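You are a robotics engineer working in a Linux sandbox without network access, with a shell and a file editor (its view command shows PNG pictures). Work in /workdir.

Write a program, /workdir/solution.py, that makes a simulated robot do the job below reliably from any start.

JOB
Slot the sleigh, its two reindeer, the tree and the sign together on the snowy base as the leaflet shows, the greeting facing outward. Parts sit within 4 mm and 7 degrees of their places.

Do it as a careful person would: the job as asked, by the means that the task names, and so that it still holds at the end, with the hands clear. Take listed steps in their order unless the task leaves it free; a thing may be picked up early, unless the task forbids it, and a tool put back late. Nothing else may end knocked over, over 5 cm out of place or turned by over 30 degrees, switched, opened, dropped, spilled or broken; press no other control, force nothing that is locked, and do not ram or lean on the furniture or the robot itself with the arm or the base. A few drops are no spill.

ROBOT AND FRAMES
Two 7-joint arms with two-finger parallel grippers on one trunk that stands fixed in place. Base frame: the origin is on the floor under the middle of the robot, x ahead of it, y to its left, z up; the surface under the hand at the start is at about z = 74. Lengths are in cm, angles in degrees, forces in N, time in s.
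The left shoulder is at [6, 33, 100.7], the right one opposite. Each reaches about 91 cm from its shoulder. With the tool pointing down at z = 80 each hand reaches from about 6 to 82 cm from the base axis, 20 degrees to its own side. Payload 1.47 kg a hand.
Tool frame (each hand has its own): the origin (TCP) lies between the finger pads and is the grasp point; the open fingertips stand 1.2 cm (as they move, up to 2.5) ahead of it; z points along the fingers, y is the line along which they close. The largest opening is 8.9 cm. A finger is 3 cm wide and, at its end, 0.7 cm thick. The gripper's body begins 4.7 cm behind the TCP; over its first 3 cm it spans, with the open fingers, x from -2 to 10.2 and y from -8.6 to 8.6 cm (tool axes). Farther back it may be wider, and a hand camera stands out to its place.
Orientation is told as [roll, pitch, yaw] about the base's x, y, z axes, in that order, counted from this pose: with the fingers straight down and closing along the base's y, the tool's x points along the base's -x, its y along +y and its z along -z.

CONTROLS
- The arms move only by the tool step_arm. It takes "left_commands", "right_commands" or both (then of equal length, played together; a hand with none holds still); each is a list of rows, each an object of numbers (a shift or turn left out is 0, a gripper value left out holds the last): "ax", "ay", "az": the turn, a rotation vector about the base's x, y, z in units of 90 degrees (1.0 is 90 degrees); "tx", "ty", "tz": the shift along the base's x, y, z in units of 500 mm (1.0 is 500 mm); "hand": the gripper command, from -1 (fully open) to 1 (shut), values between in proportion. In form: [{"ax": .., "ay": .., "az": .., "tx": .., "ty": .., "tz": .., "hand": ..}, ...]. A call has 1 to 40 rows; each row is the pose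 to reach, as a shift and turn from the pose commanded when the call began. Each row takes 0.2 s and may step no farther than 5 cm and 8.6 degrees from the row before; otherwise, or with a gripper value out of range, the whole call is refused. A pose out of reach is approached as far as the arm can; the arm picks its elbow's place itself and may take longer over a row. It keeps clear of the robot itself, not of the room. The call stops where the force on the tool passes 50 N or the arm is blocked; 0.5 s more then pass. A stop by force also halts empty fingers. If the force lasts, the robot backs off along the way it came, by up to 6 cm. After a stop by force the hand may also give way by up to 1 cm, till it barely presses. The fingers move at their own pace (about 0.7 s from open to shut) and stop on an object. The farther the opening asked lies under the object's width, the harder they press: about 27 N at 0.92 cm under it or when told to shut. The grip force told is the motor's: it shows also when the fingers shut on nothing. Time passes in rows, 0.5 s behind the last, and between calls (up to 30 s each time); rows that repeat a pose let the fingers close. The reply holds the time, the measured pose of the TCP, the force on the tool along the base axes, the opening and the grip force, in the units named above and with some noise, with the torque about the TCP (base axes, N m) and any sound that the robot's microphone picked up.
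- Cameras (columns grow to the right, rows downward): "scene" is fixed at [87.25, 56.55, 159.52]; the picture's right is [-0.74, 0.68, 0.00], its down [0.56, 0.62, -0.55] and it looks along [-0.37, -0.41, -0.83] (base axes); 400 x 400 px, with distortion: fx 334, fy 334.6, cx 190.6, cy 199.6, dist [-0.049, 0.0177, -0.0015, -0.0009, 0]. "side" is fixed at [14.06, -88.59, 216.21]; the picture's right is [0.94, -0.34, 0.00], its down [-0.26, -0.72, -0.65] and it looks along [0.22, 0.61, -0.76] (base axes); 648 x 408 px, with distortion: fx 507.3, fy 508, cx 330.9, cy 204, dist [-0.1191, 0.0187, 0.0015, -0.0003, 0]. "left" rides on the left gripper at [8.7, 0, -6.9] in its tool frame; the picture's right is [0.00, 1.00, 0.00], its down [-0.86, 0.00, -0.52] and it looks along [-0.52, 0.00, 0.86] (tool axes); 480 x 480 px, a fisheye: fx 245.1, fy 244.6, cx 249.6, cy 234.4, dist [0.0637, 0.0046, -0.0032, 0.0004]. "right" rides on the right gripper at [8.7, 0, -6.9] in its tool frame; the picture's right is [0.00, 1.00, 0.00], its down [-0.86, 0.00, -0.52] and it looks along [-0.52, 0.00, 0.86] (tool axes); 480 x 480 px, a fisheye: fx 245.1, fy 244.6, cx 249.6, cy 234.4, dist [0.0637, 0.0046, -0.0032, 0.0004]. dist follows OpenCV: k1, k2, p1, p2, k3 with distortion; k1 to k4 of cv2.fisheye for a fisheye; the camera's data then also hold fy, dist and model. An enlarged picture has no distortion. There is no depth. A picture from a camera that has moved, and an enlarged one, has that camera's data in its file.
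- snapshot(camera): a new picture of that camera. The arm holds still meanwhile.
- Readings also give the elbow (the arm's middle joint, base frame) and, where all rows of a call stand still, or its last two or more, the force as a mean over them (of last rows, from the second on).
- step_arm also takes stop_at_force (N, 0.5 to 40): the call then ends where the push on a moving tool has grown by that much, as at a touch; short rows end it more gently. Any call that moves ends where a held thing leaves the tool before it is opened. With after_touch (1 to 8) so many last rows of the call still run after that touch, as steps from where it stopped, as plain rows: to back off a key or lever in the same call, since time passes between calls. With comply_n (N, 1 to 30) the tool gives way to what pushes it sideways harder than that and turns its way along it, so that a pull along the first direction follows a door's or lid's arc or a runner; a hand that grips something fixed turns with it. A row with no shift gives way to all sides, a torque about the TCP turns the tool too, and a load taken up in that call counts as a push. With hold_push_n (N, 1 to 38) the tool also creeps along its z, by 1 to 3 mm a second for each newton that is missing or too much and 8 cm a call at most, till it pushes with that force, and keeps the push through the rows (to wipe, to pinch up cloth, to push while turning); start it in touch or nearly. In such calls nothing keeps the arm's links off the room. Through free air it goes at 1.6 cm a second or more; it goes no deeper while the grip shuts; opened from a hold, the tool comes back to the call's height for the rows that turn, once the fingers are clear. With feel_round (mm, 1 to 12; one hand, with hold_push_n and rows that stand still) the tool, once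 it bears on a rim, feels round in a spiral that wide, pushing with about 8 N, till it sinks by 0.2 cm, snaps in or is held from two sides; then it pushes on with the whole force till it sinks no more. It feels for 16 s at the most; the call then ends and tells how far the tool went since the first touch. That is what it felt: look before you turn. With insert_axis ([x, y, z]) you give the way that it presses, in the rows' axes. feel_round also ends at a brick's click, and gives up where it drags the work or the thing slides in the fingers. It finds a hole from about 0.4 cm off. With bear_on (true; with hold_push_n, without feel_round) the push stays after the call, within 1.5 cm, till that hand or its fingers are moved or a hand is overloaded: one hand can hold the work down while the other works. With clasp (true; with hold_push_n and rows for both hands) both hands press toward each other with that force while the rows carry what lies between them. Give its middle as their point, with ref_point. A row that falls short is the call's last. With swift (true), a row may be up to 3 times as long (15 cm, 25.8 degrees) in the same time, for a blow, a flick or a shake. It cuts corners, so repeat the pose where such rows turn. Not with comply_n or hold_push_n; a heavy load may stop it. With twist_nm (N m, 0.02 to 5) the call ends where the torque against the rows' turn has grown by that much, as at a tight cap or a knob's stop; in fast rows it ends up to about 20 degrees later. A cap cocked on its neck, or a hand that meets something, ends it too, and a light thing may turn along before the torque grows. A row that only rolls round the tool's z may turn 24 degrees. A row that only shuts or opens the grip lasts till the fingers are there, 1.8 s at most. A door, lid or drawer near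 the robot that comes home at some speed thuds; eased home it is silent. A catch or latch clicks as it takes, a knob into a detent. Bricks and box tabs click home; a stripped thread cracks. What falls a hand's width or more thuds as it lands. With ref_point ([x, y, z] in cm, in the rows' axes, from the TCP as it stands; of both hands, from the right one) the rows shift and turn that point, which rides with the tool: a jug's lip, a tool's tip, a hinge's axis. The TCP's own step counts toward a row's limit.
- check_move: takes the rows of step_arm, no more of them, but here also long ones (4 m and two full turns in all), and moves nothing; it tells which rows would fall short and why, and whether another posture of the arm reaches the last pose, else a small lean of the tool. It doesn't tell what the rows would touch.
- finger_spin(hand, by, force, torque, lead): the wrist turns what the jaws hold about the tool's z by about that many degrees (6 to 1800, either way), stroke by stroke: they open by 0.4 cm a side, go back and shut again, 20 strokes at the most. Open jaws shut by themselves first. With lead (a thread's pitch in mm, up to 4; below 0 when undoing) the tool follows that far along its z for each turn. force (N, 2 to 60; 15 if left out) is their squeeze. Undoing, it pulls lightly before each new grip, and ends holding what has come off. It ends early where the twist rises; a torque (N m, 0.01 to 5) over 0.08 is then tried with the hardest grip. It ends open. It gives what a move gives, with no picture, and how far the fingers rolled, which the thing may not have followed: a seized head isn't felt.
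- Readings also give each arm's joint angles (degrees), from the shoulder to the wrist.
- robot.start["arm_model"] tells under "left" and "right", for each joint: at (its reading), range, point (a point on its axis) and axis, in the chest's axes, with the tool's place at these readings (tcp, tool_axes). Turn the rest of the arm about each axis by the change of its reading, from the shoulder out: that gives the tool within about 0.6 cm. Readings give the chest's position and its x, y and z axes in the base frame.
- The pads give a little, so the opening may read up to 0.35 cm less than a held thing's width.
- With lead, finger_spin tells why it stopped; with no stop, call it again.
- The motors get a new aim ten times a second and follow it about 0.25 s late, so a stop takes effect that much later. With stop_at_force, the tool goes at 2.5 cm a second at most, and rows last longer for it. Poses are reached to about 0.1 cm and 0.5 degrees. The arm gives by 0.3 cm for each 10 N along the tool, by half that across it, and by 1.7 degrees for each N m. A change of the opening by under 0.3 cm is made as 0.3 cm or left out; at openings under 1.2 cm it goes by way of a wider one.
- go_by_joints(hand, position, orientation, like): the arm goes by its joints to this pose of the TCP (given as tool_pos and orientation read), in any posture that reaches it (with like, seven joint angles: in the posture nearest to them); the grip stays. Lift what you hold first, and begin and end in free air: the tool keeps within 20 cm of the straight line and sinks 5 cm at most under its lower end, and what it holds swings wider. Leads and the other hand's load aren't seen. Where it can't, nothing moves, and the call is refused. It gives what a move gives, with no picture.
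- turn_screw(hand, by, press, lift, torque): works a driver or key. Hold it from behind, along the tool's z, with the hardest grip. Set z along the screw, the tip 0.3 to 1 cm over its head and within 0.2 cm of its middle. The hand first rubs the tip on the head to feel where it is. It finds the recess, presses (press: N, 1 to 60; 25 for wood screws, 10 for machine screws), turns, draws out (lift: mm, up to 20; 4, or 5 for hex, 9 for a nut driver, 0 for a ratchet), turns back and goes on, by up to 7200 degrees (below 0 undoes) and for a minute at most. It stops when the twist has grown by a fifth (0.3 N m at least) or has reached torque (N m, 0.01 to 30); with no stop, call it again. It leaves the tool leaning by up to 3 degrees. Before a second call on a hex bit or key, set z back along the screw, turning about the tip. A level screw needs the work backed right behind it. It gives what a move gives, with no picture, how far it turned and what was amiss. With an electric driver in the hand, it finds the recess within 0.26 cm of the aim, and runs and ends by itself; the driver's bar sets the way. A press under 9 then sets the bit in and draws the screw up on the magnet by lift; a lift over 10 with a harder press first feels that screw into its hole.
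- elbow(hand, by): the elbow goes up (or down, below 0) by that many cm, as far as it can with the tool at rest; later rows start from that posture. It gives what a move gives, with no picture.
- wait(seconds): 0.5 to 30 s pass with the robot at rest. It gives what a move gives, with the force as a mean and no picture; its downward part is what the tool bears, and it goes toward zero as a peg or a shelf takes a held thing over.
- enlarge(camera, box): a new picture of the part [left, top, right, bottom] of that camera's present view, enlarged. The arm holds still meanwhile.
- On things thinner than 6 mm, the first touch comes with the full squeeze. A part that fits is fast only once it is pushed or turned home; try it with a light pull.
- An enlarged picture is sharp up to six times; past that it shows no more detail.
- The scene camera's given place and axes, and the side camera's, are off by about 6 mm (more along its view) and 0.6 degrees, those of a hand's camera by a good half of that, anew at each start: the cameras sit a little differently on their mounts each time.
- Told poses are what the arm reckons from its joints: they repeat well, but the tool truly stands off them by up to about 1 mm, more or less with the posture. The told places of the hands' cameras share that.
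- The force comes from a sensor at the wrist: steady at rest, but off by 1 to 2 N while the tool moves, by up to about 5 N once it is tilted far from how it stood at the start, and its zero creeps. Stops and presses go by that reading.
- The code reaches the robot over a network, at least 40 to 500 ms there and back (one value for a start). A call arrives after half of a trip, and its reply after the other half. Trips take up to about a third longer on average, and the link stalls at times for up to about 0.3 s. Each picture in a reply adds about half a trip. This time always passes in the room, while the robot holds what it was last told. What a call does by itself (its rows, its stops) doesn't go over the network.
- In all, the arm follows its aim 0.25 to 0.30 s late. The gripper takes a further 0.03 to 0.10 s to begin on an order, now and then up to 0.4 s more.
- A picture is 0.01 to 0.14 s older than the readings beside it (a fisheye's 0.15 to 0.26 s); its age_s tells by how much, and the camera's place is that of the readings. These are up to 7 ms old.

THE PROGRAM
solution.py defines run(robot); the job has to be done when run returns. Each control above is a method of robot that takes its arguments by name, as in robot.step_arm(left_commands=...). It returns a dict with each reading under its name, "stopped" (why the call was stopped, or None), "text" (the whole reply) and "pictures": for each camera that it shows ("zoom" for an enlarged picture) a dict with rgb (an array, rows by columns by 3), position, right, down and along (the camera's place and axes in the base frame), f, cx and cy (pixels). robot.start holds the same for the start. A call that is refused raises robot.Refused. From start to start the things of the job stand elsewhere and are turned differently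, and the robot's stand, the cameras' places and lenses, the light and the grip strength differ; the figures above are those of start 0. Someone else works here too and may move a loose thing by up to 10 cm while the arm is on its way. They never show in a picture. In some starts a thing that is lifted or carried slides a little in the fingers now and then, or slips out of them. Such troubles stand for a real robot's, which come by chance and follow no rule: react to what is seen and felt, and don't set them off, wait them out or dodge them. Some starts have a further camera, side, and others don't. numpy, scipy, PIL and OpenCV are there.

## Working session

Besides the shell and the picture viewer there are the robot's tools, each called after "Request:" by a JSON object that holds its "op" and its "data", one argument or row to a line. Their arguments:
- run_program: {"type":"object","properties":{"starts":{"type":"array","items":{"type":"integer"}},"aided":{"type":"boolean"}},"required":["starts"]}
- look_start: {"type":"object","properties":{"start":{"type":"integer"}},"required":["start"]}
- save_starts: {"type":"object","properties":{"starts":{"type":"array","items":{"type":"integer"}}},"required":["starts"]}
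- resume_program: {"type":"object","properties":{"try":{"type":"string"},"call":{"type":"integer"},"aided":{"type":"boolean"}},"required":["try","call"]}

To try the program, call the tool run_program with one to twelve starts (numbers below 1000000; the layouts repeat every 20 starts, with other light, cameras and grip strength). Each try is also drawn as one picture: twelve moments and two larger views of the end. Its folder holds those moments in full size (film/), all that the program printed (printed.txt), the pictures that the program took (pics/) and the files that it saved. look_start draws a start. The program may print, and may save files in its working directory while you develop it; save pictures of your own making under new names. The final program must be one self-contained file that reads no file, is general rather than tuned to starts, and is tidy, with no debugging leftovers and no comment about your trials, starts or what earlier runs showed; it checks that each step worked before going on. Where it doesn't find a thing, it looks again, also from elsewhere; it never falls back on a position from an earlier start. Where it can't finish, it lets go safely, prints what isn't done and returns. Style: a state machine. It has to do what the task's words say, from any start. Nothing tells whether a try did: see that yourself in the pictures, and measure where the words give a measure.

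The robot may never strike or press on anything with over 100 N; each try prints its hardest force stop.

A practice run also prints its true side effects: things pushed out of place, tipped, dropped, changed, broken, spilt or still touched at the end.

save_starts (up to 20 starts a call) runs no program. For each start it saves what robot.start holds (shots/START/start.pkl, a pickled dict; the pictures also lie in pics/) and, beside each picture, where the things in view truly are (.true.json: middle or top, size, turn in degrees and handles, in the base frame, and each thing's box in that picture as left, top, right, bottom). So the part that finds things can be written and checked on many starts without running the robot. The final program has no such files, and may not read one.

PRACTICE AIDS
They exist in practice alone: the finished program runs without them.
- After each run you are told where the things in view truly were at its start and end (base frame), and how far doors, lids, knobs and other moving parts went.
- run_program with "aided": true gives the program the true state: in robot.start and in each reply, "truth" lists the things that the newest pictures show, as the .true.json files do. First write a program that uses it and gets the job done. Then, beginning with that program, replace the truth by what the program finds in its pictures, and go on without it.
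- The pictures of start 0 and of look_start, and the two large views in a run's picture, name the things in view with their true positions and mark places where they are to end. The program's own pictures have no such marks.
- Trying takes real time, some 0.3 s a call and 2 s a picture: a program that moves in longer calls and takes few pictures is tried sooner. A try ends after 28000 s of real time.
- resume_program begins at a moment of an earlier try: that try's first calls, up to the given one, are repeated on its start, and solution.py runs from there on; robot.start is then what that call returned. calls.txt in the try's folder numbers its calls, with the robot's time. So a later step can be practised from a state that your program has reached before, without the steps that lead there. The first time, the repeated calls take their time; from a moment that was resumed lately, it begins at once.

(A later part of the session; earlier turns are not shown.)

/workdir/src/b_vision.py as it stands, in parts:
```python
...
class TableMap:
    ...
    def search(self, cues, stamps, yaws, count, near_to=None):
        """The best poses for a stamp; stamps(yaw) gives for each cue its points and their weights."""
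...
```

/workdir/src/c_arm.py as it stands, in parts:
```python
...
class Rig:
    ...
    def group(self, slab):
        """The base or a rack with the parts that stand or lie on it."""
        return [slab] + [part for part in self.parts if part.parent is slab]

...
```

View /workdir/tmp/s.png

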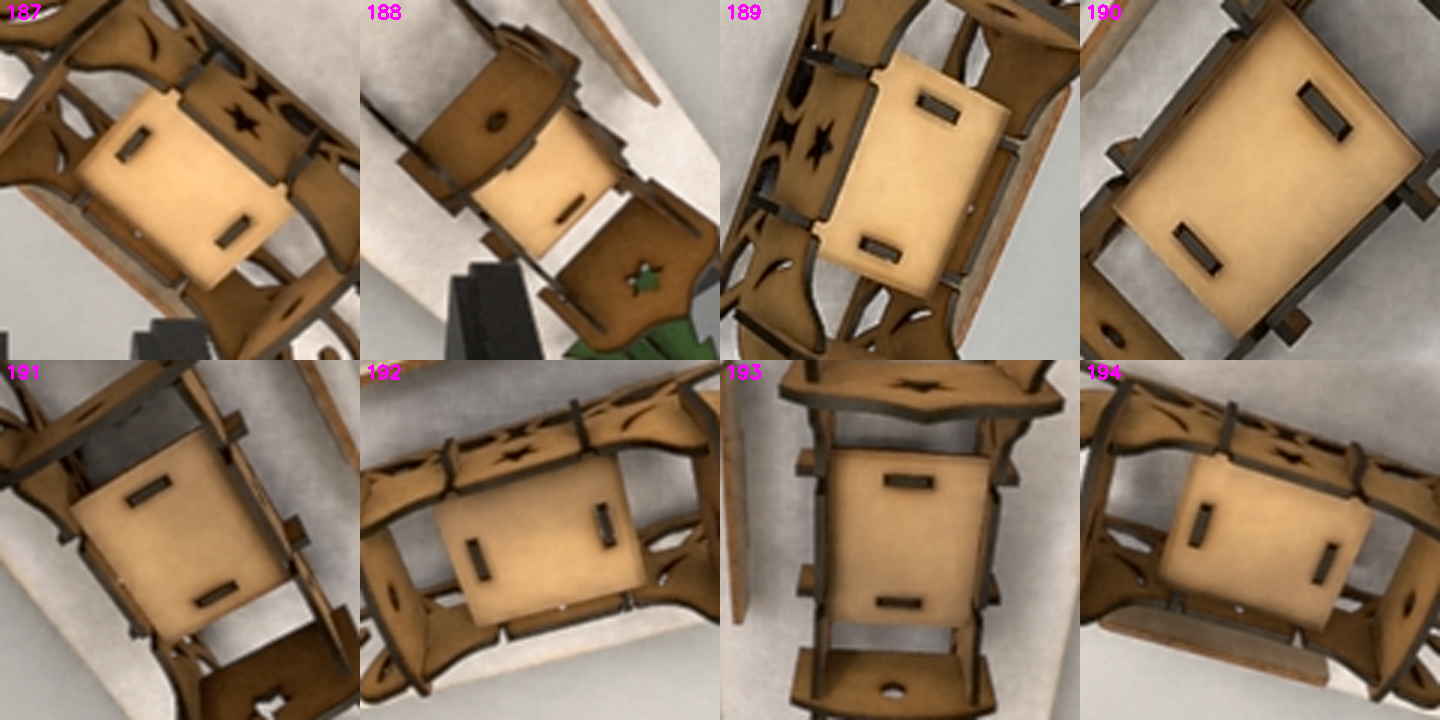

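```bash
cd /workdir; sed -n 215,432p src/a_model.py
```

```text
         + [oblong(x, y, .325, 3.05) for x, y in ((10.7, -3), (13.9, -3), (12.1, 3.2), (15.3, 3.2))])
RACK_ROWS = {'left': (-11, -6.6, -2.2, 2.2, 6.6, 11), 'right': (-2.2, 2.2, 6.6, 11)}

OUTLINES = {
    'wall': [
        loop('-8.24,9.6 -8.23,9.05 -7.96,8.61 -7.7,8.43 -7.03,8.25 -6.48,5.87 -5.97,4.55 -5.42,3.82 -4.45,3.14 '
             '-4.82,2.59 -5.24,2.13 -6.21,1.53 -6.72,1.51 -6.91,1.79 -7.15,1.89 -7.56,1.77 -7.75,1.4 -7.66,1.08 '
             '-7.35,.9 -4.9,.9 -4.9,.2 -4.75,0 -3.25,0 -3.1,.2 -3.1,.9 3.1,.9 3.1,.2 3.25,0 4.75,0 4.9,.2 4.9,.9 '
             '6.62,.9 7.99,1.12 8.66,1.41 9.25,1.94 9.57,2.86 9.47,3.53 9.13,3.98 8.59,4.21 8.13,4.21 7.7,3.95 '
             '7.36,3.25 7.55,2.87 7.98,2.86 8.17,3.1 8.33,3.63 8.67,3.54 8.9,3.24 8.94,2.88 8.76,2.38 8.48,2.07 '
             '7.9,1.75 7.22,1.59 6.36,1.56 5.62,2.22 5.03,3.05 5.6,3.45 6.13,3.94 6.65,4.96 7.02,6.15 7.12,6.79 '
             '6.96,7.22 6.56,7.55 6.14,7.6 5.36,7.34 5.23,6.98 5.23,5.52 4.91,5.52 4.91,6.91 4.78,7.18 4.33,6.93 '
             '3.52,6.21 3.09,6.05 2.58,6 2.44,5.78 2.44,4.02 2.12,4.02 2.12,5.78 1.98,6 -1.42,6 -1.56,5.78 '
             '-1.56,4.02 -1.88,4.02 -1.88,5.78 -2.02,6 -2.5,6.06 -3.16,6.43 -3.89,7.78 -4.15,8.1 -4.44,8.27 '
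             '-4.56,8.09 -4.56,6.31 -4.88,6.31 -4.88,8.06 -5,8.28 -5,8.49 -5.45,8.82 -6.17,9.92 -6.7,10.25 '
             '-7.32,10.29 -7.9,10.05'),
        loop('-2.98,2.98 -2.76,2.19 -3.82,1.52 -5.16,1.52 -4.45,2.24 -3.89,2.98'),
        loop('-.39,2.51 -.39,2.16 -.69,1.53 -2.89,1.53 -1.88,2.45 -1.35,2.8 -.75,2.8'),
        loop('.97,2.51 1.33,2.8 1.93,2.8 2.46,2.45 3.46,1.53 1.27,1.53 .97,2.16'),
        loop('3.57,2.98 4.44,2.98 5.02,2.2 5.56,1.53 4.34,1.53 3.34,2.19'),
        loop('-.24,3 .82,3 .54,2.44 .76,1.53 -.2,1.53 .04,2.44'),
        loop('-7.03,9.5 -6.35,9.01 -5.98,8.3 -5.74,7.14 -5.73,5.87 -6.07,7.55 -6.56,8.87'),
        loop('.3,5.32 .51,4.9 .98,4.84 .65,4.52 .72,4.03 .3,4.24 -.13,4.03 -.06,4.52 -.39,4.84 .08,4.9')],
    'bearer': [
        mirrored('0,0 2.2,0 2.34,.22 2.34,1 2.66,1 2.66,.22 2.8,0 3.3,0 3.3,1.9 .7,1.9 .7,2.13 .53,2.3 0,2.3')],
    'seat': [oblong(0, 0, 5.6, 4.6), oblong(-2, 0, .35, 1.45), oblong(2, 0, .35, 1.45)],
    'backrest': [
        mirrored('0,0 2.2,0 2.34,.22 2.34,1.8 2.66,1.8 2.66,.22 2.8,0 3.3,0 3.3,3.8 3,4.17 2.65,4.48 2.25,4.66 '
                 '1.4,4.77 .92,4.93 .54,5.16 0,5.6'),
        mirrored('0,2.9 .45,2.63 .33,3.14 .73,3.49 .2,3.53 0,4.02')],
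    'dashboard': [
        mirrored('0,0 2.2,0 2.34,.22 2.34,1.8 2.66,1.8 2.66,.22 2.8,0 3.3,0 3.3,3.1 2.5,3.5 1.6,3.8 .8,3.92 0,3.95'),
        mirrored('0,2.18 .3,2.3 .42,2.6 .3,2.9 0,3.02')],
    'leg': [
        mirrored('0,0 1.35,0 1.5,.22 1.5,.97 1.43,1.5 1.4,2.3 1.53,3.75 1.52,4.37 1.4,5 1.28,5.28 1.05,5.56 '
                 '.65,5.7 .32,5.7 .16,5.48 .16,4.7 0,4.7'),
        mirrored('0,1 .78,1 .58,2.7 0,3.35')],
    'body': [
        loop('4.6,4.26 4.4,4.44 3.49,4.79 3,5.19 2.68,5.19 2.56,5 2.56,4.42 2.24,4.42 2.24,5 2.1,5.2 1.8,5.2 '
             '1.64,4.96 1.48,4.48 1.48,4.18 1.59,3.89 1.16,3.02 .69,2.43 -3.12,2.43 -3.46,2.36 -4,2.79 -4.22,3.22 '
             '-4.44,3.27 -4.64,2.64 -4.44,2.14 -3.87,1.64 -3.85,.63 -3.67,.3 -3.43,.12 -2.87,.02 -2.74,.24 -2.74,1 '
             '-2.42,1 -2.42,.23 -2.26,0 .34,0 .5,.24 .5,1 .82,1 .82,.24 .98,0 1.55,0 1.91,.21 2.13,.55 2.18,.95 '
             '2.17,1.69 2.61,2.67 2.84,3.38 4.29,3.59 4.6,3.85')],
    'antlers': [
        mirrored('0,.8 .16,.8 .16,.23 .28,0 .83,0 .85,.87 1.6,1.03 1.71,1.2 1.57,1.43 .9,1.45 1.38,1.88 1.9,2.51 '
                 '2.35,2.57 2.6,2.71 2.9,3.23 2.85,3.48 2.63,3.5 2.37,3.08 2.13,2.96 2.31,3.74 2.25,4.45 2.08,4.52 '
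                 '1.93,4.4 1.8,3.52 1.36,2.76 1.21,3.38 .94,3.83 .77,4.01 .56,3.95 .52,3.76 .8,3.12 .9,2.33 '
                 '.14,1.74 0,1.74')],
    'short tree': [
        mirrored('0,0 .75,0 .9,.2 .9,1.8 3.3,1.8 1.8,4.1 2.68,4.1 1.3,6.5 1.97,6.5 .9,8.5 .3,8.5 .17,8.28 '
                 '.17,4.7 0,4.7')],
    'tall tree': [
        mirrored('0,3.8 .17,3.8 .17,.22 .3,0 .88,0 .88,.9 3.3,.9 1.8,3.2 2.68,3.2 1.3,5.6 1.97,5.6 .8,7.8 1.2,7.8 '
                 '.53,10 .28,10 .17,9.8 .17,9.3 0,9.3')],
    'star': [mirrored('0,1.42 .16,1.42 .16,.85 .29,.65 .3,.47 1.18,0 .97,1.34 1.9,2.28 .6,2.47 0,3.62')],
    'sign': [mirrored('0,0 2.05,0 2.2,.2 2.2,.9 4.1,.9 4.38,1.02 4.5,1.3 4.5,2.5 4.38,2.8 4.1,2.9 0,2.9')],
}
FINISH = {'antlers': ('tan', 'amber'), 'sign': ('tan', 'amber'), 'star': ('yellow', 'burnt'),
          'short tree': ('green', 'burnt'), 'tall tree': ('green', 'burnt')}
ONE_WAY = ('wall', 'body', 'sign')

# How far above its place a part first meets its mates, and how far the joint then slides.
JOINTS = {'wall': (.9, .9), 'bearer': (3, 1), 'seat': (1.2, .4), 'backrest': (3.9, 1.8), 'dashboard': (3.5, 1.8),
          'leg': (.9, .9), 'body': (2, 1), 'antlers': (1.6, .8), 'short tree': (.9, .9), 'tall tree': (7.6, 3.8),
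          'star': (2.1, .8), 'sign': (.9, .9)}

# In the leaflet's order: kind, rack, place in the rack, place on the base, and the steps that it builds on.
LEAFLET = [
    ('wall', 'left', flat(-.5, 6.6), flat(-2.7, 2.5, -.9), ()),
    ('wall', 'left', flat(-.5, 11), flat(-2.7, -2.5, -.9), ()),
    ('bearer', 'left', flat(-5, -11), flat(-4.42, 0, 2.12, 90), (0, 1)),
    ('bearer', 'left', flat(5, -11), flat(-.42, 0, 2.12, 90), (0, 1)),
    ('seat', 'right', flat(0, -9.3, .95), flat(-2.42, 0, 4.17), (2, 3)),
    ('backrest', 'left', flat(-5, -2.2), flat(-7.42, 0, 3.66, 90), (0, 1)),
    ('dashboard', 'left', flat(5, -2.2), flat(2.37, 0, 2.98, 90), (0, 1)),
    ('leg', 'right', flat(-7, -2.2), flat(10.7, -3, -.9, 90), ()),
    ('leg', 'right', flat(0, -2.2), flat(13.9, -3, -.9, 90), ()),
    ('leg', 'right', flat(7, -2.2), flat(12.1, 3.2, -.9, 90), ()),
    ('leg', 'right', flat(7, 2.2), flat(15.3, 3.2, -.9, 90), ()),
    ('body', 'right', flat(-3.65, 6.6), flat(13.26, -3, 2.8), (7, 8)),
    ('body', 'right', flat(3.85, 11), flat(14.66, 3.2, 2.8), (9, 10)),
    ('antlers', 'right', flat(-3, 2.2), flat(15.66, -3, 6.42, 90), (11,)),
    ('antlers', 'right', flat(-6, 11), flat(17.06, 3.2, 6.42, 90), (12,)),
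    ('short tree', 'left', flat(-5, 2.2), flat(-15.2, 1.4, -.9), ()),
    ('tall tree', 'left', flat(5, 2.2), flat(-15.2, 1.4, 0, 90), (15,)),
    ('star', 'left', flat(6.8, -6.6), flat(-15.2, 1.4, 7.88), (16,)),
    ('sign', 'left', flat(-4, -6.6), flat(-2.2, -5.7, -.9), ()),
]


class Part(Body):
    """A plywood part. Its x runs along it and its z upward; all but the seat stand on edge."""

    def __init__(self, kind, rack, home, goal, mates):
        face, side = FINISH.get(kind, ('brown', 'burnt'))
        frame = np.eye(4) if kind == 'seat' else UPRIGHT
        self.plate = plate = Solid(OUTLINES[kind], -PLY / 2, PLY / 2, face, side, frame)
        super().__init__(kind, [plate])
        inside = plate.grid(.4)
        inside = inside[plate.covers(inside[:, :2])]
        self.surface = np.vstack([self.rim] + [apply(frame, inside + [0, 0, z]) for z in (-PLY / 2, PLY / 2)])
        self.normal = frame[:3, 2]
        self.rack, self.home, self.goal, self.mates = rack, home, goal, mates
        self.travel, self.depth = JOINTS[kind]
        self.attach(rack, home)
        self.middle = (self.rim.min(0) + self.rim.max(0)) / 2
        self.top = np.array([0, 0, self.rim[:, 2].max()])
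        self.shelved, self.last_pose, self.missed = True, None, []

    @property
    def centre(self):
        return apply(self.pose, self.middle)

    @property
    def goals(self):
        """The poses on the base that are right for this part."""
        return [self.goal] if self.name in ONE_WAY else [self.goal, self.goal @ flat(0, 0, 0, 180)]

    def misfit(self, base):
        """The shift of its middle and the angle by which it stands off its place."""
        errors = [inv(base.pose @ goal) @ self.pose for goal in self.goals]
        error = min(errors, key=lambda T: np.linalg.norm(turn_of(T)))
        return apply(error, self.middle) - self.middle, np.linalg.norm(turn_of(error))

    def is_home(self, base):
        """Whether it stands well within the tolerances; a reindeer, which can tip onto its nose, is held to less."""
        shift, angle = self.misfit(base)
        return np.linalg.norm(shift) < {'body': .17, 'antlers': .25}.get(self.name, .32) and angle < 5.8

    def is_slotted(self, base):
        """Whether it stands in or on its slots, be it askew or not pushed home."""
        shift, angle = self.misfit(base)
        return abs(shift[:2]).max() < .8 and -.6 < shift[2] < self.depth + .25 and angle < 15

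    def lose(self):
        if self.local is not None:
            self.last_pose = self.pose
        self.parent, self.local, self.shelved = None, None, False

    @property
    def lighting(self):
        upward = abs(self.pose[2, :3] @ self.normal)
        return 1 + .75 * upward, 1 - .4 * upward


def make_base():
    length, width, height = BASE_SIZE
    top = Solid([oblong(0, 0, length, width)] + SLOTS, -.9, 0, 'snow', 'burnt')
    bottom = block((-length / 2, length / 2), (-width / 2, width / 2), (-height, -.9), 'burnt')
    base = Slab('base', [top, bottom], BASE_SIZE, 1)
    upper = base.rim[:, 2] == 0
    base.rim, base.tangents = base.rim[upper], base.tangents[upper]
    return base


def make_rack(side):
    length, width, height = RACK_SIZE
    solids = [block((-length / 2, length / 2), (-width / 2, width / 2), (-height, 0), 'rack', 'shade')]
    along = (-RAIL_LENGTH / 2, RAIL_LENGTH / 2)
    for row, sign in itertools.product(RACK_ROWS[side], (-1, 1)):
        solids.append(block(along, (row + sign * RAIL_GAP, row + sign * RAIL_SPAN), (0, RAIL_HEIGHT), 'rail', 'shade'))
    if side == 'right':
        solids += [block((x - .3, x + .3), (-10.8, -7.8), (0, RAIL_HEIGHT), 'rail', 'shade') for x in (-1.7, 1.7)]
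    rack = Slab(side + ' rack', solids, RACK_SIZE)
    rack.side = side
    return rack


# ------------------------------------------------------------------ the hand

CAMERA_MOUNT = np.array([[0, -.8559, -.5171, 8.68], [1, 0, 0, 0], [0, -.5171, .8559, -6.99], [0, 0, 0, 1]])
PAD_WIDTH, PAD_THICKNESS, PAD_LENGTH = 3.1, 0.72, 3.9


def tip_lead(width):
    """How far the fingertips stand ahead of the TCP at this opening."""
    return np.sqrt(32.5 - (width / 2 - .75) ** 2) - 3.15


def hand_boxes(width):
    """The gripper as boxes (x range, y range, z range) in the tool frame; the pads come first."""
    tip, half = tip_lead(width), width / 2
    boxes = [((-PAD_WIDTH / 2, PAD_WIDTH / 2), (half, half + PAD_THICKNESS), (tip - PAD_LENGTH, tip)),
             ((-.85, .85), (half + .7, half + 1.35), (tip - PAD_LENGTH, tip - .8)),
             ((-1.35, 1.35), (min(half, 1) + .2, half + 1.8), (-4.7, tip - PAD_LENGTH)),
             ((-1, 1), (half + 1.8, half + 3.2), (-4.7, tip - 4.8)),
             ((-.7, .7), (half + 3.2, min(half + 5, 8.6)), (-8, tip - 5.8))]
    boxes = [(xs, (sign * ys[0], sign * ys[1]), zs) for xs, ys, zs in boxes for sign in (-1, 1)]
    return boxes + [((-2.2, 2.9), (-5.2, 5.2), (-8, -4.7)), ((-5, 3.6), (-5.2, 5.2), (-22, -8)),
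                    ((7.4, 11), (-1.4, 1.4), (-10.2, -6.6))]


@functools.lru_cache(maxsize=None)
def hand_extents(width):
    """The middles and the half sizes of the gripper's boxes."""
    boxes = np.array(hand_boxes(width))
    return boxes.mean(2), np.ptp(boxes, axis=2) / 2


@functools.lru_cache(maxsize=None)
def hand_points(width):
    """Points along all edges of the gripper's boxes."""
    points = []
    for box in hand_boxes(width):
        for a, b in itertools.combinations(np.array(list(itertools.product(*box))), 2):
            if (a != b).sum() == 1:
                points.append(np.linspace(a, b, int(abs(b - a).max() / .8) + 2))
    return np.unique(np.vstack(points), axis=0)


HOUSING = np.array([corner for box in hand_boxes(0)[-3:] for corner in itertools.product(*box)])


@functools.lru_cache(maxsize=None)
def hand_solids(width):
    return [block(*box, 'pad' if k < 2 else 'unknown') for k, box in enumerate(hand_boxes(width)[:-1])]
```

```bash
cd /workdir; cat src/d_plan.py
```

```text
# ------------------------------------------------------------------ grasps

# grasp is the tool's pose in the part's frame; goal is None where the other hand has to take the part over.
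Plan = collections.namedtuple('Plan', 'arm width grasp goal')
MOST_TILT = 50


def opening_for(width):
    return round(float(width) + 1, 1)


def as_table(found):
    """Grasps given as (merit, width, pose of the fingertips), as three arrays with the tool either way round."""
    rows = [(merit, width, tip @ flat(0, 0, -tip_lead(width), yaw)) for merit, width, tip in found for yaw in (0, 180)]
    return tuple(np.array(column) for column in zip(*rows))


def pinches(solid, places):
    """Grasps by the faces of a plate, with the fingertips at these places in its plane: x, y and an angle.

    Each comes as its merit, the share of the plate that the pads cover, and the pose of the fingertips.
    """
    pad = np.array(list(itertools.product(np.linspace(-1.4, 1.4, 15), [0], -np.linspace(.1, 3.7, 19))))
    whole = solid.covers(solid.grid(.2)[:, :2]).sum()
    for x, y, angle in places:
        tip = flat(x, y, 0, angle) @ UPRIGHT
        touching = apply(tip, pad)[:, :2]
        touching = touching[solid.covers(touching)]
        if len(touching) >= 20:
            middle = touching.mean(0)
            radius = np.linalg.norm(touching - middle, axis=1).mean()
            yield radius * min(len(touching) / 80, 1) ** .5 - .1 * abs(middle[0]) - .05 * abs(x), len(touching) / whole, tip


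def places_round(solid, depth):
    """Places for the fingertips all round a plate, at which they reach this far over its edge."""
    for angle in range(0, 360, 15):
        turn = flat(0, 0, 0, angle)
        x, y, _ = apply(inv(turn), solid.rim).T
        for along in .7 * np.arange(np.ceil(x.min() / .7), x.max() / .7):
            yield *apply(turn, (along, y[abs(x - along) < 1.4].max() - depth, 0))[:2], angle


def spans_across(solid):
    """Where pads hold a plate by its edges without turning it: merit, width, pose, and whether both edges are straight."""
    outline = np.vstack([np.linspace(a, b, int(np.linalg.norm(b - a) / .05) + 2)
                         for a, b in zip(solid.loops[0], np.roll(solid.loops[0], 1, 0))])
    inside = solid.grid(.1)[:, :2]
    middle = inside[solid.covers(inside)].mean(0)
    for angle in range(0, 180, 3):
        across = flat(*middle, 0, angle)
        x, y = ((outline - middle) @ across[:2, :2]).T
        for place in .35 * np.arange(np.ceil(x.min() / .35), x.max() / .35):
            aside = abs(x - place)
            low, high = y[aside < 1.5].min(), y[aside < 1.5].max()
            one, two = (x[(aside < 1.15) & touching] - place for touching in (y < low + .05, y > high - .05))
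            if not (len(one) and len(two) and 1.2 < high - low < 7.85):
                continue
            lever = min(one.max() - two.min(), two.max() - one.min())
            slope = max(y[aside < 1.9].max() - high, low - y[aside < 1.9].min()) / .4
            if lever > -.04 * (high - low) and slope < .3:
                off_middle = max(one.min(), two.min(), -one.max(), -two.max(), 0)
                merit = .35 * min(lever, 2) - 2 * slope - .3 * off_middle - .1 * abs(place) - .04 * (high - low - 2)
                straight = all(np.histogram(side, 4, (-.6, .6))[0].all() for side in (one, two))
                yield merit, high - low, across @ flat(place, (low + high) / 2), straight


def edge_grasps(solid):
    """Grasps across a plate by its edges, from either face; on straight edges also with a corner of the pads."""
    for merit, width, span, straight in spans_across(solid):
        for face, pitch, depth in itertools.product((0, 180), (0, -20, 20, -35, 35) if straight else (0,), (.2, .45)):
            corner = flat(np.sign(pitch) * (PAD_WIDTH / 2 - .3), 0, -.3 * abs(np.tan(np.radians(pitch))))
            tip = span @ pose(turn=(0, face, 0)) @ flat(0, 0, depth) @ pose(turn=(0, pitch, 0)) @ corner
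            yield merit + .6 * depth - .01 * abs(pitch), width, tip


@functools.lru_cache(maxsize=None)
def fitting_grasps(kind):
    """The grasps from above in which a part can be slotted in, as merits, widths and poses."""
    if kind == 'seat':
        return as_table([(1 + depth - .02 * abs(tilt), 5.6, pose((0, 0, -depth + .027 * abs(tilt)), (tilt, 0, 0))
                          @ flat(0, 0, 0, 90) @ DOWN) for depth in (.5, .2) for tilt in (0, -15, 15)])
    solid = Solid(OUTLINES[kind], 0, PLY, 'brown', 'burnt')
    heights = np.arange(max(1, solid.hi[1] - {'wall': 7.2, 'leg': 2.9}.get(kind, 3.8)), solid.hi[1], .1)
    return as_table([(merit - .015 * abs(angle), PLY, UPRIGHT @ tip) for angle in (0, -15, 15, -28, 28)
                     for merit, _, tip in pinches(solid, itertools.product(np.arange(-2.4, 2.5, .3), heights, [angle]))])


@functools.lru_cache(maxsize=None)
def fetching_grasps(kind):
    """All the grasps in which a part that lies anyhow can be picked up, as merits, widths and poses."""
    solid = Solid(OUTLINES[kind], -PLY / 2, PLY / 2, 'brown', 'burnt')
    frame = np.eye(4) if kind == 'seat' else UPRIGHT
    found = [(min(merit, .6) + min(depth, 1) - .4 - covered, PLY, tip) for depth in (.45, .7, 1.1, 1.7, 2.4, 3.2)
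             for merit, covered, tip in pinches(solid, places_round(solid, depth))]
    return as_table([(merit, width, frame @ tip) for merit, width, tip in [*found, *edge_grasps(solid)]])


# ------------------------------------------------------------------ planning


def clearance(T, width, points):
    """The least distance from the gripper, at pose T, to these points; the pads may come nearest."""
    middles, halves = hand_extents(round(float(width), 1))
    points = apply(inv(T), points)
    points = points[(abs(points - [3, 0, -10]) < [9, 9.5, 13.5]).all(1)]
    if not len(points):
        return 10.
    gaps = (abs(points[:, None] - middles) - halves).max(2).min(0)
    gaps[2:] -= .1
    return gaps.min()


def headroom(rig, T, width):
    """The least height of the gripper over the table, the base and the racks."""
    points = apply(T, hand_points(round(float(width), 1)))
    points = points[points[:, 2] < TABLE_Z + 3]
    return (points[:, 2] - rig.ground(points, .15)).min() if len(points) else 1.


def way_out(T):
    """The most upward direction in which the pads slide off what lies between them."""
    return unit(UP - T[2, 1] * T[:3, 1])


def has_room(rig, T, width, points, margin=.19):
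    """Whether the open hand comes down to T past these points and can close to this width there."""
    opening, lowest = opening_for(width), margin - .07 if width == PLY else -.08
    return (all(clearance(shifted(T, way_out(T) * back), opening, points) >= margin for back in (0, .8, 2, 4, 7))
            and clearance(T, width + .2, points) > 0 and min(headroom(rig, T, opening), headroom(rig, T, width)) >= lowest)


def can_place(rig, part, width, grasp, goal, margin=.19):
    T = rig.base.pose @ goal @ grasp
    return has_room(rig, T, width, near(rig.obstacles(part), T[:3, 3], 16), margin)


def placing_strain(rig, arm, part, grasps, goal):
    hovers = raised(rig.base.pose @ goal @ grasps, part.travel + 1)
    return arm.strain(hovers) + np.minimum(2 * np.maximum(1.2 - arm.slack(hovers), 0), 2)


def picking_strain(arm, part, grasps):
    """A cost for picking the part up in each of these grasps: infinite where the arm cannot, high where it has missed."""
    picks = part.pose @ grasps
    able = (tilt_of(picks) < MOST_TILT) & ((arm.slack(picks) > .5) | part.shelved)
    costs = (arm.strain(raised(picks, 1)) + np.maximum(tilt_of(picks) - 30, 0) / 50
             + arm.rig.overhang(picks, part.far_end) / 2)
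    for missed in part.missed:
        alike = (abs(grasps[:, :3, 1] @ missed[:3, 1]) > .95) & (grasps[:, :3, 2] @ missed[:3, 2] > .9)
        costs += alike * np.maximum(.6 - .2 * np.linalg.norm((grasps - missed)[:, :3, 3], axis=1), 0)
    return np.where(able, costs, np.inf)


def best_first(worths, least):
    """The (key, index, worth) of all entries over the least worth in this dict of arrays, from the best down."""
    entries = [(key, k, worth[k]) for key, worth in worths.items() for k in np.flatnonzero(worth > least)]
    return sorted(entries, key=lambda entry: -entry[2])


def plan_direct(rig, part):
    """The best plan in which one hand picks the part up and slots it in, or None."""
    merits, widths, grasps = fitting_grasps(part.name)
    points, worths = near(rig.obstacles(), part.centre, 24), {}
    for arm in [rig.arms[part.rack.side]] if part.shelved else rig.arms.values():
        for which, goal in enumerate(part.goals):
            rolling = abs(arm.roll_at(part.pose @ grasps) - arm.roll_at(rig.base.pose @ goal @ grasps)) / 2000
            worths[arm, which] = (merits - rolling - picking_strain(arm, part, grasps)
                                  - placing_strain(rig, arm, part, grasps, goal))
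    for (arm, which), k, _ in best_first(worths, -30):
        goal = part.goals[which]
        if (has_room(rig, part.pose @ grasps[k], widths[k], points)
                and (part.is_slotted(rig.base) or can_place(rig, part, widths[k], grasps[k], goal))):
            return Plan(arm, widths[k], grasps[k], goal)
    return None


def hands_clear(one, one_width, two, two_width, margin=.4):
    """Whether two hands, at these poses, keep apart while they open and close on these widths."""
    return all(clearance(T, opening_for(width), apply(other, hand_points(round(float(gap), 1)))) > margin
               for T, width, other, other_width in ((one, one_width, two, two_width), (two, two_width, one, one_width))
               for gap in (other_width, opening_for(other_width)))


def meeting_place(rig, giver, part, held, grasp):
    """The cost and the pose of the part at which two hands, in these grasps, best meet in the air."""
    down = unit(held[:3, 2] + grasp[:3, 2] + .001 * grasp[:3, 0])
    left = unit(grasp[:3, 2] - held[:3, 2]) * giver.sign
    level = np.eye(4)
    level[:3, :3] = [np.cross(down, left), left, -down]
    level[:3, :3] = Rotation.from_matrix(level[:3, :3]).as_matrix()
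    level = level @ pose(-part.middle)
    points = np.vstack([part.rim, apply(held, hand_points(FULL_OPENING)), apply(grasp, hand_points(FULL_OPENING))])
    between = (rig.base.pose[1, 3] + rig.racks[giver.side].pose[1, 3]) / 2
    top, options, costs = max(rig.obstacles(part)[:, 2].max(), TABLE_Z + 8), [], []
    for roll, pitch, yaw in itertools.product((0, -20, 20), (0, -25, 25), (0, -25, 25, -50, 50)):
        T = flat(0, 0, 0, yaw) @ pose(turn=(roll, pitch, 0)) @ level
        height = top + 3 - apply(T, points)[:, 2].min()
        for x, y in itertools.product((42, 50), (0, 8, 16, 24)):
            options.append(flat(x, between - giver.sign * y, height) @ T)
            costs.append((abs(roll) + abs(pitch) + abs(yaw) + y) / 150)
    options, costs = np.array(options), np.array(costs)
    for arm, T in ((giver, options @ held), (giver.other, options @ grasp)):
        costs += arm.strain(T) + np.maximum(6 - arm.slack(T), 0) / 2 + np.maximum(tilt_of(T) - 65, 0) / 25
    return costs.min(), options[costs.argmin()]


def plan_meeting(rig, giver, part, held, width):
    """How the other hand takes over a part in this grasp: the worth, its plan and the part's pose; or None."""
    taker, best, tried = giver.other, None, 0
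    merits, widths, grasps = (column[::1 + 2 * (len(column) // 1200)] for column in fitting_grasps(part.name))
    worths = {which: merits - placing_strain(rig, taker, part, grasps, goal) for which, goal in enumerate(part.goals)}
    for which, k, worth in best_first(worths, -8):
        if tried == 12 or (best is not None and worth < best[0] + .2):
            break
        plan = Plan(taker, widths[k], grasps[k], part.goals[which])
        if (hands_clear(held, width, plan.grasp, plan.width) and can_place(rig, part, *plan[1:])
                and clearance(plan.grasp, opening_for(plan.width), part.surface) > .19):
            cost, T = meeting_place(rig, giver, part, held, plan.grasp)
            tried += 1
            if cost < 4 and (best is None or worth - cost > best[0]):
                best = (worth - cost, plan, T)
    return best


def ways_to_fetch(rig, part, least=-3, most=None):
    """The worths and plans, all unlike and from the best down, by which a hand can pick the part up anyhow."""
    merits, widths, grasps = fetching_grasps(part.name)
    points, found = near(rig.obstacles(), part.centre, 24), []
    worths = {arm: merits - picking_strain(arm, part, grasps) for arm in rig.arms.values()}
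    for arm, k, worth in best_first(worths, least)[:most]:
        if any(arm is plan.arm and abs(grasps[k] - plan.grasp)[:3].max() < .45 for plan in found):
            continue
        if has_room(rig, part.pose @ grasps[k], widths[k], points):
            found.append(Plan(arm, widths[k], grasps[k], None))
            yield worth, found[-1]


def plan_relay(rig, part):
    """The best plan to pick the part up anyhow, if possible so that the other hand can take it over; or None."""
    if part.name == 'seat' and part.pose[2, 2] > 0:
        part.local = part.local @ OVER
    options = []
    for worth, plan in itertools.islice(ways_to_fetch(rig, part), 24):
        if sum(total > 1.5 * worth for total, _ in options) > 1:
            break
        meeting = plan_meeting(rig, plan.arm, part, plan.grasp, plan.width)
        options.append((1.5 * worth + (-5 if meeting is None else meeting[0]), plan))
    return max(options, key=lambda option: option[0])[1] if options else None


def way_clear(rig, part, T, width):
    """The level shift after which a part, held with the tool at T, rises past the others without hooking them."""
    others, rim = near(rig.obstacles(part), part.centre, 18), apply(part.pose, part.rim[::3])
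    fringe = np.vstack([others + .2 * way for way in (*np.eye(3)[:2], *-np.eye(3)[:2])])
    fringe = fringe[(cKDTree(rim[:, :2]).query(fringe[:, :2])[0] < 5) & ~part.contains(fringe)]

    def cost(aside):
        level = [share * aside + .25 * UP for share in np.linspace(0, 1, int(5 * np.linalg.norm(aside)) + 1)]
        path = level + [aside + height * UP for height in np.arange(.5, 12, .25)]
        brushed = np.any([part.contains(fringe - shift) for shift in path], 0).sum() / 3
        blocked = any(clearance(shifted(T, shift), width, others) < .05 for shift in path[2::3])
        grounded = any(headroom(rig, shifted(T, shift), width) < 0 or (rig.ground(rim + shift) - rim[:, 2]).max() > .4
                       for shift in level[2::2])
        return brushed + np.linalg.norm(aside) + 20 * blocked + 50 * grounded

    ways = [length * flat(0, 0, 0, yaw_of(part.pose) + heading)[:3, 0]
            for length in (.6, 1.2, 2, 3, 4.5) for heading in range(0, 360, 30)]
    return 0 * UP if cost(0 * UP) < 1 else min([0 * UP] + ways, key=cost)


def roominess(rig, arm, part, spots):
    """How much room the part has round each of these spots of the table, and how easily the arm reaches it there."""
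    taken = np.vstack([apply(body.pose, body.rim[::2]) for body in rig.scene if body is not part])
    gaps = cKDTree(taken[:, :2]).query(spots[:, :2])[0]
    slack = arm.slack(np.array([tool_at((x, y, TABLE_Z + 4), 0) for x, y, _ in spots]))
    awkward = np.maximum(abs(slack - 22) - 16, 0) + np.maximum(rig.edge + 14 - spots[:, 0], 0) / 2
    return np.minimum(gaps, 11) * (rig.ground(spots) == TABLE_Z) - awkward - abs(slack - 22) / 50


def free_spot(rig, arm):
    """The point of the table, between the racks, where the arm best lays down what it holds."""
    ys = [rack.pose[1, 3] for rack in rig.racks.values()]
    spots = np.array(list(itertools.product(np.arange(rig.edge + 9, 62, 2), np.arange(min(ys), max(ys), 2), [TABLE_Z])))
    return spots[roominess(rig, arm, arm.held, spots).argmax()]


# ------------------------------------------------------------------ towing a part into the open


def resting(rig, part, T):
    """The pose in which a part that lies about flat at T rests on what is under it."""
    points, normal = apply(T, part.surface), T[:3, :3] @ part.normal
    under = points[(points - apply(T, part.middle)) @ normal * normal[2] < 0]
    rows = np.c_[under[:, :2] - under[:, :2].mean(0), np.ones(len(under))]
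    plane = linprog([0, 0, 1], -rows, -rig.ground(under, -.15), bounds=(None, None)).x
    if abs(normal[2]) < .8 or plane is None:
        return T
    turn = np.degrees(np.cross(normal * np.sign(normal[2]), unit(np.r_[-plane[:2], 1])))
    return pose(np.r_[under[:, :2].mean(0), plane[2]], turn) @ pose(-under.mean(0)) @ T


def towing_poses(rig, part):
    """The costs, arms and poses, from the best down, at which the shut fingertips bear on the part alone."""
    points, others = apply(part.pose, part.surface), near(rig.obstacles(part), part.centre, 24)
    face, options = apply(part.pose, Stencil(part).face), []
    square = yaw_of((part.parent or part.rack).pose)
    sides = [flat(0, 0, 0, square + heading)[:3, 0] for heading in range(0, 360, 45)]
    off_middle = np.linalg.norm(face - face.mean(0), axis=1)
    spots = {off_middle.argmin()} | {(face @ side - .4 * off_middle).argmax() for side in sides}
    for arm, yaw, lean in itertools.product(rig.arms.values(), range(0, 360, 18), [0 * UP] + sides):
        T = arm.leaned(tool_at(part.centre + 4 * UP, square + yaw, 18 * lean[:2]), 2)
        tips = apply(T, hand_points(0))
        for k in spots:
            hold = shifted(T, face[k] - tips[tips[:, 2] < tips[:, 2].min() + .1].mean(0))
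            cost = arm.strain(hold) + tilt_of(hold) / 15 + off_middle[k] / 5 + rig.overhang(hold, part.far_end)
            options.append((cost, arm, hold))
    for cost, arm, T in sorted(options, key=lambda option: option[0]):
        if cost > 5:
            return
        while clearance(T, 0, points) < -.01:
            T = raised(T, .1)
        if has_room(rig, T, 0, others, .3) and headroom(rig, T, 0) > .1:
            yield cost, arm, T


def free_run(rig, part, T, way):
    """How far the shut fingers, from T, can tow the part this way before either meets something."""
    others, points = near(rig.obstacles(part), part.centre, 40), apply(part.pose, part.surface[::2])
    slope, overlap = np.linalg.norm(part.pose[:2, :3] @ part.normal), part.contains(others).sum()
    step = max((rig.ground(points) - points[:, 2]).max(), 0) + .15 + min(slope, .45)
    for run in np.arange(.25, 14, .25):
        hand, moved = shifted(T, run * way), points + run * way
        if (clearance(hand, 0, others) < .3 or headroom(rig, hand, 0) < .1 or moved[:, 0].max() > max(rig.far, part.far_end)
                or part.contains(others - run * way).sum() > 1.5 * overlap + 2
                or (rig.ground(moved) - moved[:, 2]).max() > step):
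            break
    return run - .25


def prospects(rig, part, T):
    """How well the part could be picked up if it came to rest about at T."""
    parent, local = part.parent, part.local
    part.attach(None, resting(rig, part, T))
    worths = [worth + 1.5 for worth, _ in itertools.islice(ways_to_fetch(rig, part, -1.5, 120), 3)]
    room_there = max(roominess(rig, arm, part, part.centre[None])[0] for arm in rig.arms.values())
    part.attach(parent, local)
    return sum(worths) + room_there / 3


def plan_tow(rig, part):
    """The arm, its starting pose and its shift, by which the part is best towed to where it can be taken; or None."""
    holds, options = [], []
    for hold in towing_poses(rig, part):
        if all(abs(hold[2] - other[2])[:3].max() > .6 for other in holds):
            holds.append(hold)
        if len(holds) == 4:
            break
    ys = [rack.pose[1, 3] for rack in rig.racks.values()]
    for heading in range(0, 360, 15) if holds else ():
        way = flat(0, 0, 0, heading + yaw_of((part.parent or part.rack).pose))[:3, 0]
        run, cost, arm, T = max(((free_run(rig, part, hold[2], way), *hold) for hold in holds),
                                key=lambda tow: tow[0] - 2 * tow[1])
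        for length in {min(run, length) for length in (3, 6, 9, 13) if run > 1.5}:
            x, y, _ = part.centre + length * way
            if x > rig.edge + 7 and (min(ys) < y < max(ys) or abs(y) < abs(part.centre[1]) + 1):
                worth = prospects(rig, part, shifted(part.pose, length * way)) - length / 10 - cost / 2
                options.append((worth, arm, T, length * way))
    return max(options, key=lambda option: option[0])[1:] if options else None


# ------------------------------------------------------------------ making room round a part


def access(rig, part, without=()):
    """2 if a hand can pick the part up once these others are gone, 1 if it can only tow it, else 0."""
    places = {other: other.local for other in without}
    for other in without:
        other.local = None
    level = 2 if next(ways_to_fetch(rig, part), None) else int(plan_tow(rig, part) is not None)
    for other in without:
        other.local = places[other]
    return level


def stack_on(rig, bottom):
    """A part together with all that is slotted onto it."""
    above = [part for part in rig.group(rig.base)[1:] if bottom in part.mates and part.is_slotted(rig.base)]
    return frozenset([bottom]).union(*(stack_on(rig, part) for part in above))


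def in_the_way(rig, part):
    """The fewest parts, from the top down, whose removal lets a hand get at this one better; or an empty list."""
    tree, before = cKDTree(apply(part.pose, part.rim)[:, :2]), access(rig, part)
    gaps = {other: tree.query(apply(other.pose, other.rim)[:, :2])[0].min() for other in rig.parts
            if other is not part and other.local is not None}
    stacks = {stack_on(rig, one) | stack_on(rig, two) for one in gaps for two in gaps if max(gaps[one], gaps[two]) < 5}
    stacks = [stack for stack in stacks if part not in stack and len(stack) < 7 and before < 2]
    for stack in sorted(stacks, key=lambda stack: (len(stack), sum(map(gaps.get, stack))))[:30]:
        stack = sorted(stack, key=rig.parts.index, reverse=True)
        if access(rig, part, stack) > before and access(rig, stack[0]) == 2:
            return stack
    return []


# ------------------------------------------------------------------ sliding things into reach


def overreach(slab_pose, places):
    """By how much the farthest of these points of a slab, each given with its arm, is out of easy reach."""
    return max(2 - min(arm.slack(tool_at(apply(slab_pose, point), 0)) for arm, point in places), 0)


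def between(start, end, count):
    """Flat poses from start to end, evenly spaced."""
    shift, turn = difference(end, start)
    return [pose(start[:3, 3] + a * shift, (0, 0, yaw_of(start) + a * turn[2])) for a in np.linspace(0, 1, count)]


def room(rig, slab, T):
    """The gaps from the base or a rack, at pose T, to the other two, to loose parts and to the table's near edge."""
    corners = oblong(0, 0, *slab.size[:2])
    rim = np.vstack([np.linspace(a, b, 40) for a, b in zip(corners, np.roll(corners, 1, 0))])
    rim = apply(T, np.c_[rim, np.zeros(len(rim))])
    pairs = [(other.pose, other.size, rim) for other in rig.slabs if other is not slab]
    pairs += [(T, slab.size, apply(part.pose, part.rim)) for part in rig.group(None)[1:] if part.local is not None]
    gaps = [(abs(apply(inv(P), points)[:, :2]) - np.array(size[:2]) / 2).max(1).min() for P, size, points in pairs]
    return np.r_[gaps, rim[:, 0].min() - rig.edge]


def way_is_free(rig, slab, target):
    least = np.minimum(room(rig, slab, slab.pose) - .1, 2)
    return all((room(rig, slab, T) >= least).all() for T in between(slab.pose, target, 9)[::-1])


def base_target(rig, places):
    """The nearest pose to which the base can slide so that these places are within easy reach."""
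    start, options = rig.base.pose, []
    for x, y, yaw in itertools.product(np.arange(-18, 3, 1.5), np.arange(-12, 13, 1.5), range(-28, 29, 7)):
        T = flat(x, y) @ start @ flat(0, 0, 0, yaw)
        options.append((8 * overreach(flat(.8, 0) @ T, places) + np.hypot(x, y) + .35 * abs(yaw), T))
    return next(T for _, T in sorted(options, key=lambda option: option[0]) if way_is_free(rig, rig.base, T))


def handle_width(slab):
    return PLY if slab.name == 'base' else 2 * RAIL_SPAN


def handles(rig, slab):
    """Grasps to slide a rack by its rails or the base by a part, as (that body, tool in the slab's frame)."""
    if slab is not rig.base:
        return [(slab, flat(x, y, tip_lead(2 * RAIL_SPAN) + .15, yaw) @ DOWN)
                for x, y, yaw in itertools.product(np.arange(-6, 6.1, .5), RACK_ROWS[slab.side], (0, 180))]
    firm = [part for part in rig.group(slab)[1:] if part.name != 'seat' and part.misfit(slab)[1] < 1]
    return [(part, part.local @ grasp) for part in firm
            for merit, _, grasp in zip(*fitting_grasps(part.name)) if merit > .5 and tilt_of(grasp) < 1]


def plan_slide(rig, slab, target):
    """The arm, the body and the grasp, low and near the middle, by which to slide the base or a rack to the target."""
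    found, worths, opening = handles(rig, slab), {}, opening_for(handle_width(slab))
    grasps = np.array([grasp for _, grasp in found]).reshape(-1, 4, 4)
    levers = np.linalg.norm(grasps[:, :3, 3] @ slab.pose[:3, :3].T * [.3, 1, 1.5], axis=1)
    for arm in rig.arms.values():
        ends = np.array([slab.pose @ grasps, target @ grasps])
        costs = levers + (5 * arm.strain(ends) + 4 * np.maximum(2 - arm.slack(ends), 0) - arm.slack(ends) / 20).sum(0)
        worths[arm] = np.where((np.ptp(arm.roll_at(ends), axis=0) < 150) & (arm.slack(ends[0]) > 0), -costs, -np.inf)
    points = near(rig.obstacles(), slab.pose[:3, 3], 35)
    for arm, k, _ in best_first(worths, -np.inf):
        T = slab.pose @ grasps[k]
        if (all(clearance(raised(T, up), opening, points) >= .25 for up in (0, .8, 2, 4, 7))
                and headroom(rig, T, opening) > .1):
            return (arm, *found[k])
    raise Trouble('no room to take hold of the ' + slab.name)
```

```bash
cd /workdir; grep -h "fit sits_right \[[0-9]*, [0-9]*, [0-9]*" runs/02[5-9]_*/log.txt runs/03*_*/log.txt | python3 -c "
import sys,re,collections,numpy as np
D=collections.defaultdict(list)
for l in sys.stdin:
    m=re.search(r'\] ([a-z ]+) x \[([^\]]*)\] sp \[([^\]]*)\] share ([0-9.]+) (\d+)',l)
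    x=np.array(m.group(2).split(),float); D[m.group(1)].append((np.linalg.norm(x[:3]),np.linalg.norm(x[3:]),float(m.group(4)),x[2]))
for k,v in D.items():
    v=np.array(v); print(k,len(v),'shift',np.sort(v[:,0])[-5:].round(2),'ang',np.sort(v[:,1])[-6:].round(1),'share',np.sort(v[:,2])[:4])
"; grep -n "overload\|50 N\|stopped" runs/031_start312/log.txt | cut -c1-260 | tail
```

```text
wall 115 shift [0.27 0.29 0.34 0.83 0.93] ang [0.3 0.8 1.  1.  1.4 1.7] share [0.81 0.85 0.87 0.87]
antlers 161 shift [0.49 0.49 0.49 0.5  0.54] ang [5.1 5.2 6.  6.3 6.8 7.2] share [0.29 0.36 0.36 0.39]
bearer 156 shift [0.49 0.51 0.52 0.63 1.01] ang [10.8 10.9 11.  11.  11.2 11.3] share [0.01 0.03 0.03 0.06]
seat 52 shift [0.16 0.17 0.22 0.22 0.85] ang [4.4 4.4 5.6 5.8 6.8 6.9] share [0.78 0.84 0.86 0.87]
backrest 56 shift [0.09 0.09 0.11 0.34 0.86] ang [0.8 0.8 0.9 0.9 1.  2.8] share [0.83 0.85 0.9  0.9 ]
dashboard 55 shift [0.08 0.1  0.1  0.12 0.83] ang [1.3 1.4 1.5 1.7 1.8 2.7] share [0.81 0.86 0.86 0.86]
leg 223 shift [0.1  0.13 0.14 0.15 0.2 ] ang [2.6 2.6 2.7 2.9 3.2 3.3] share [0.85 0.87 0.89 0.9 ]
body 111 shift [0.22 0.22 0.23 0.24 0.24] ang [2.5 3.7 3.8 3.9 4.  4. ] share [0.86 0.87 0.88 0.89]
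short tree 54 shift [0.16 0.17 0.18 0.19 0.21] ang [1.2 1.3 1.3 1.3 1.3 1.4] share [0.84 0.85 0.85 0.87]
tall tree 54 shift [0.09 0.09 0.1  0.1  0.23] ang [0.9 0.9 1.  1.  1.4 1.5] share [0.84 0.85 0.86 0.86]
star 54 shift [0.09 0.1  0.1  0.11 0.12] ang [2.1 2.4 2.5 2.6 2.9 2.9] share [0.87 0.9  0.91 0.92]
sign 55 shift [0.07 0.07 0.08 0.08 0.09] ang [1.5 1.6 1.7 1.9 2.2 2.3] share [0.81 0.83 0.87 0.88]
1649:2133.9    right 27  [ 52.97 -22.26  92.62] tilt 0 j [ 24   5 -11 118   1  57 -56] r-55 w 2.48 F [-0.9 -0.5 -0.2]  ['stops so far: 1, the hardest at 50 N']
1650:2135.6    right 5  [ 55.33 -18.81  91.57] tilt 0 j [ 24  12  -8 112   2  57 -73] r-72 w 2.48 F [-1.  -0.4  0. ]  ['stops so far: 1, the hardest at 50 N']
1652:2138.6    right 10  [ 59.85 -18.78  79.72] tilt 0 j [ 23  30  -9 107   6  44 -77] r-73 w 2.48 F [-0.9 -0.3  0.1]  ['stops so far: 1, the hardest at 50 N']
1653:2141.1    right 9 {'stop_at_force': 5} [ 59.84 -18.81  78.1 ] tilt 0 j [ 22  31  -8 107   6  42 -78] r-73 w 2.48 F [-0.9 -0.5  0. ]  ['stops so far: 1, the hardest at 50 N']
1654:2142.1    right 1  [ 59.85 -18.81  78.11] tilt 0 j [ 22  31  -8 107   6  42 -78] r-73 w 1.52 F [-0.5 -0.3 -0.1]  ['stops so far: 1, the hardest at 50 N']
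1655:2145.6    right 10 {'stop_at_force': 20} [ 63.38 -18.77  78.09] tilt 0 j [ 20  37  -8  98   7  46 -79] r-74 w 1.52 F [-0.8 -0.3 -0.2]  ['stops so far: 1, the hardest at 50 N']
1656:2147.5    right 1  [ 63.36 -18.88  78.1 ] tilt 0 j [ 20  36  -8  98   6  45 -79] r-74 w 2.48 F [-0.9 -0.3  0. ]  ['stops so far: 1, the hardest at 50 N']
1657:2150.8    right 13  [ 56.26 -18.55  91.6 ] tilt 0 j [ 25  13  -9 110   2  57 -74] r-72 w 2.48 F [-0.9 -0.4 -0.1]  ['stops so far: 1, the hardest at 50 N']
1663:2157.2    right 27  [ 36.5  -46.47  99.97] tilt 0 j [ -4 -29 -16 138  -9  71  54] r46 w 2.48 F [-1.1 -0.5  0.1]  ['stops so far: 1, the hardest at 50 N']
1664:2158.9    right 5  [ 33.98 -50.   101.02] tilt 0 j [-11 -31 -17 137  -9  73  67] r58 w 2.48 F [-0.9 -0.4 -0.2]  ['stops so far: 1, the hardest at 50 N']
```

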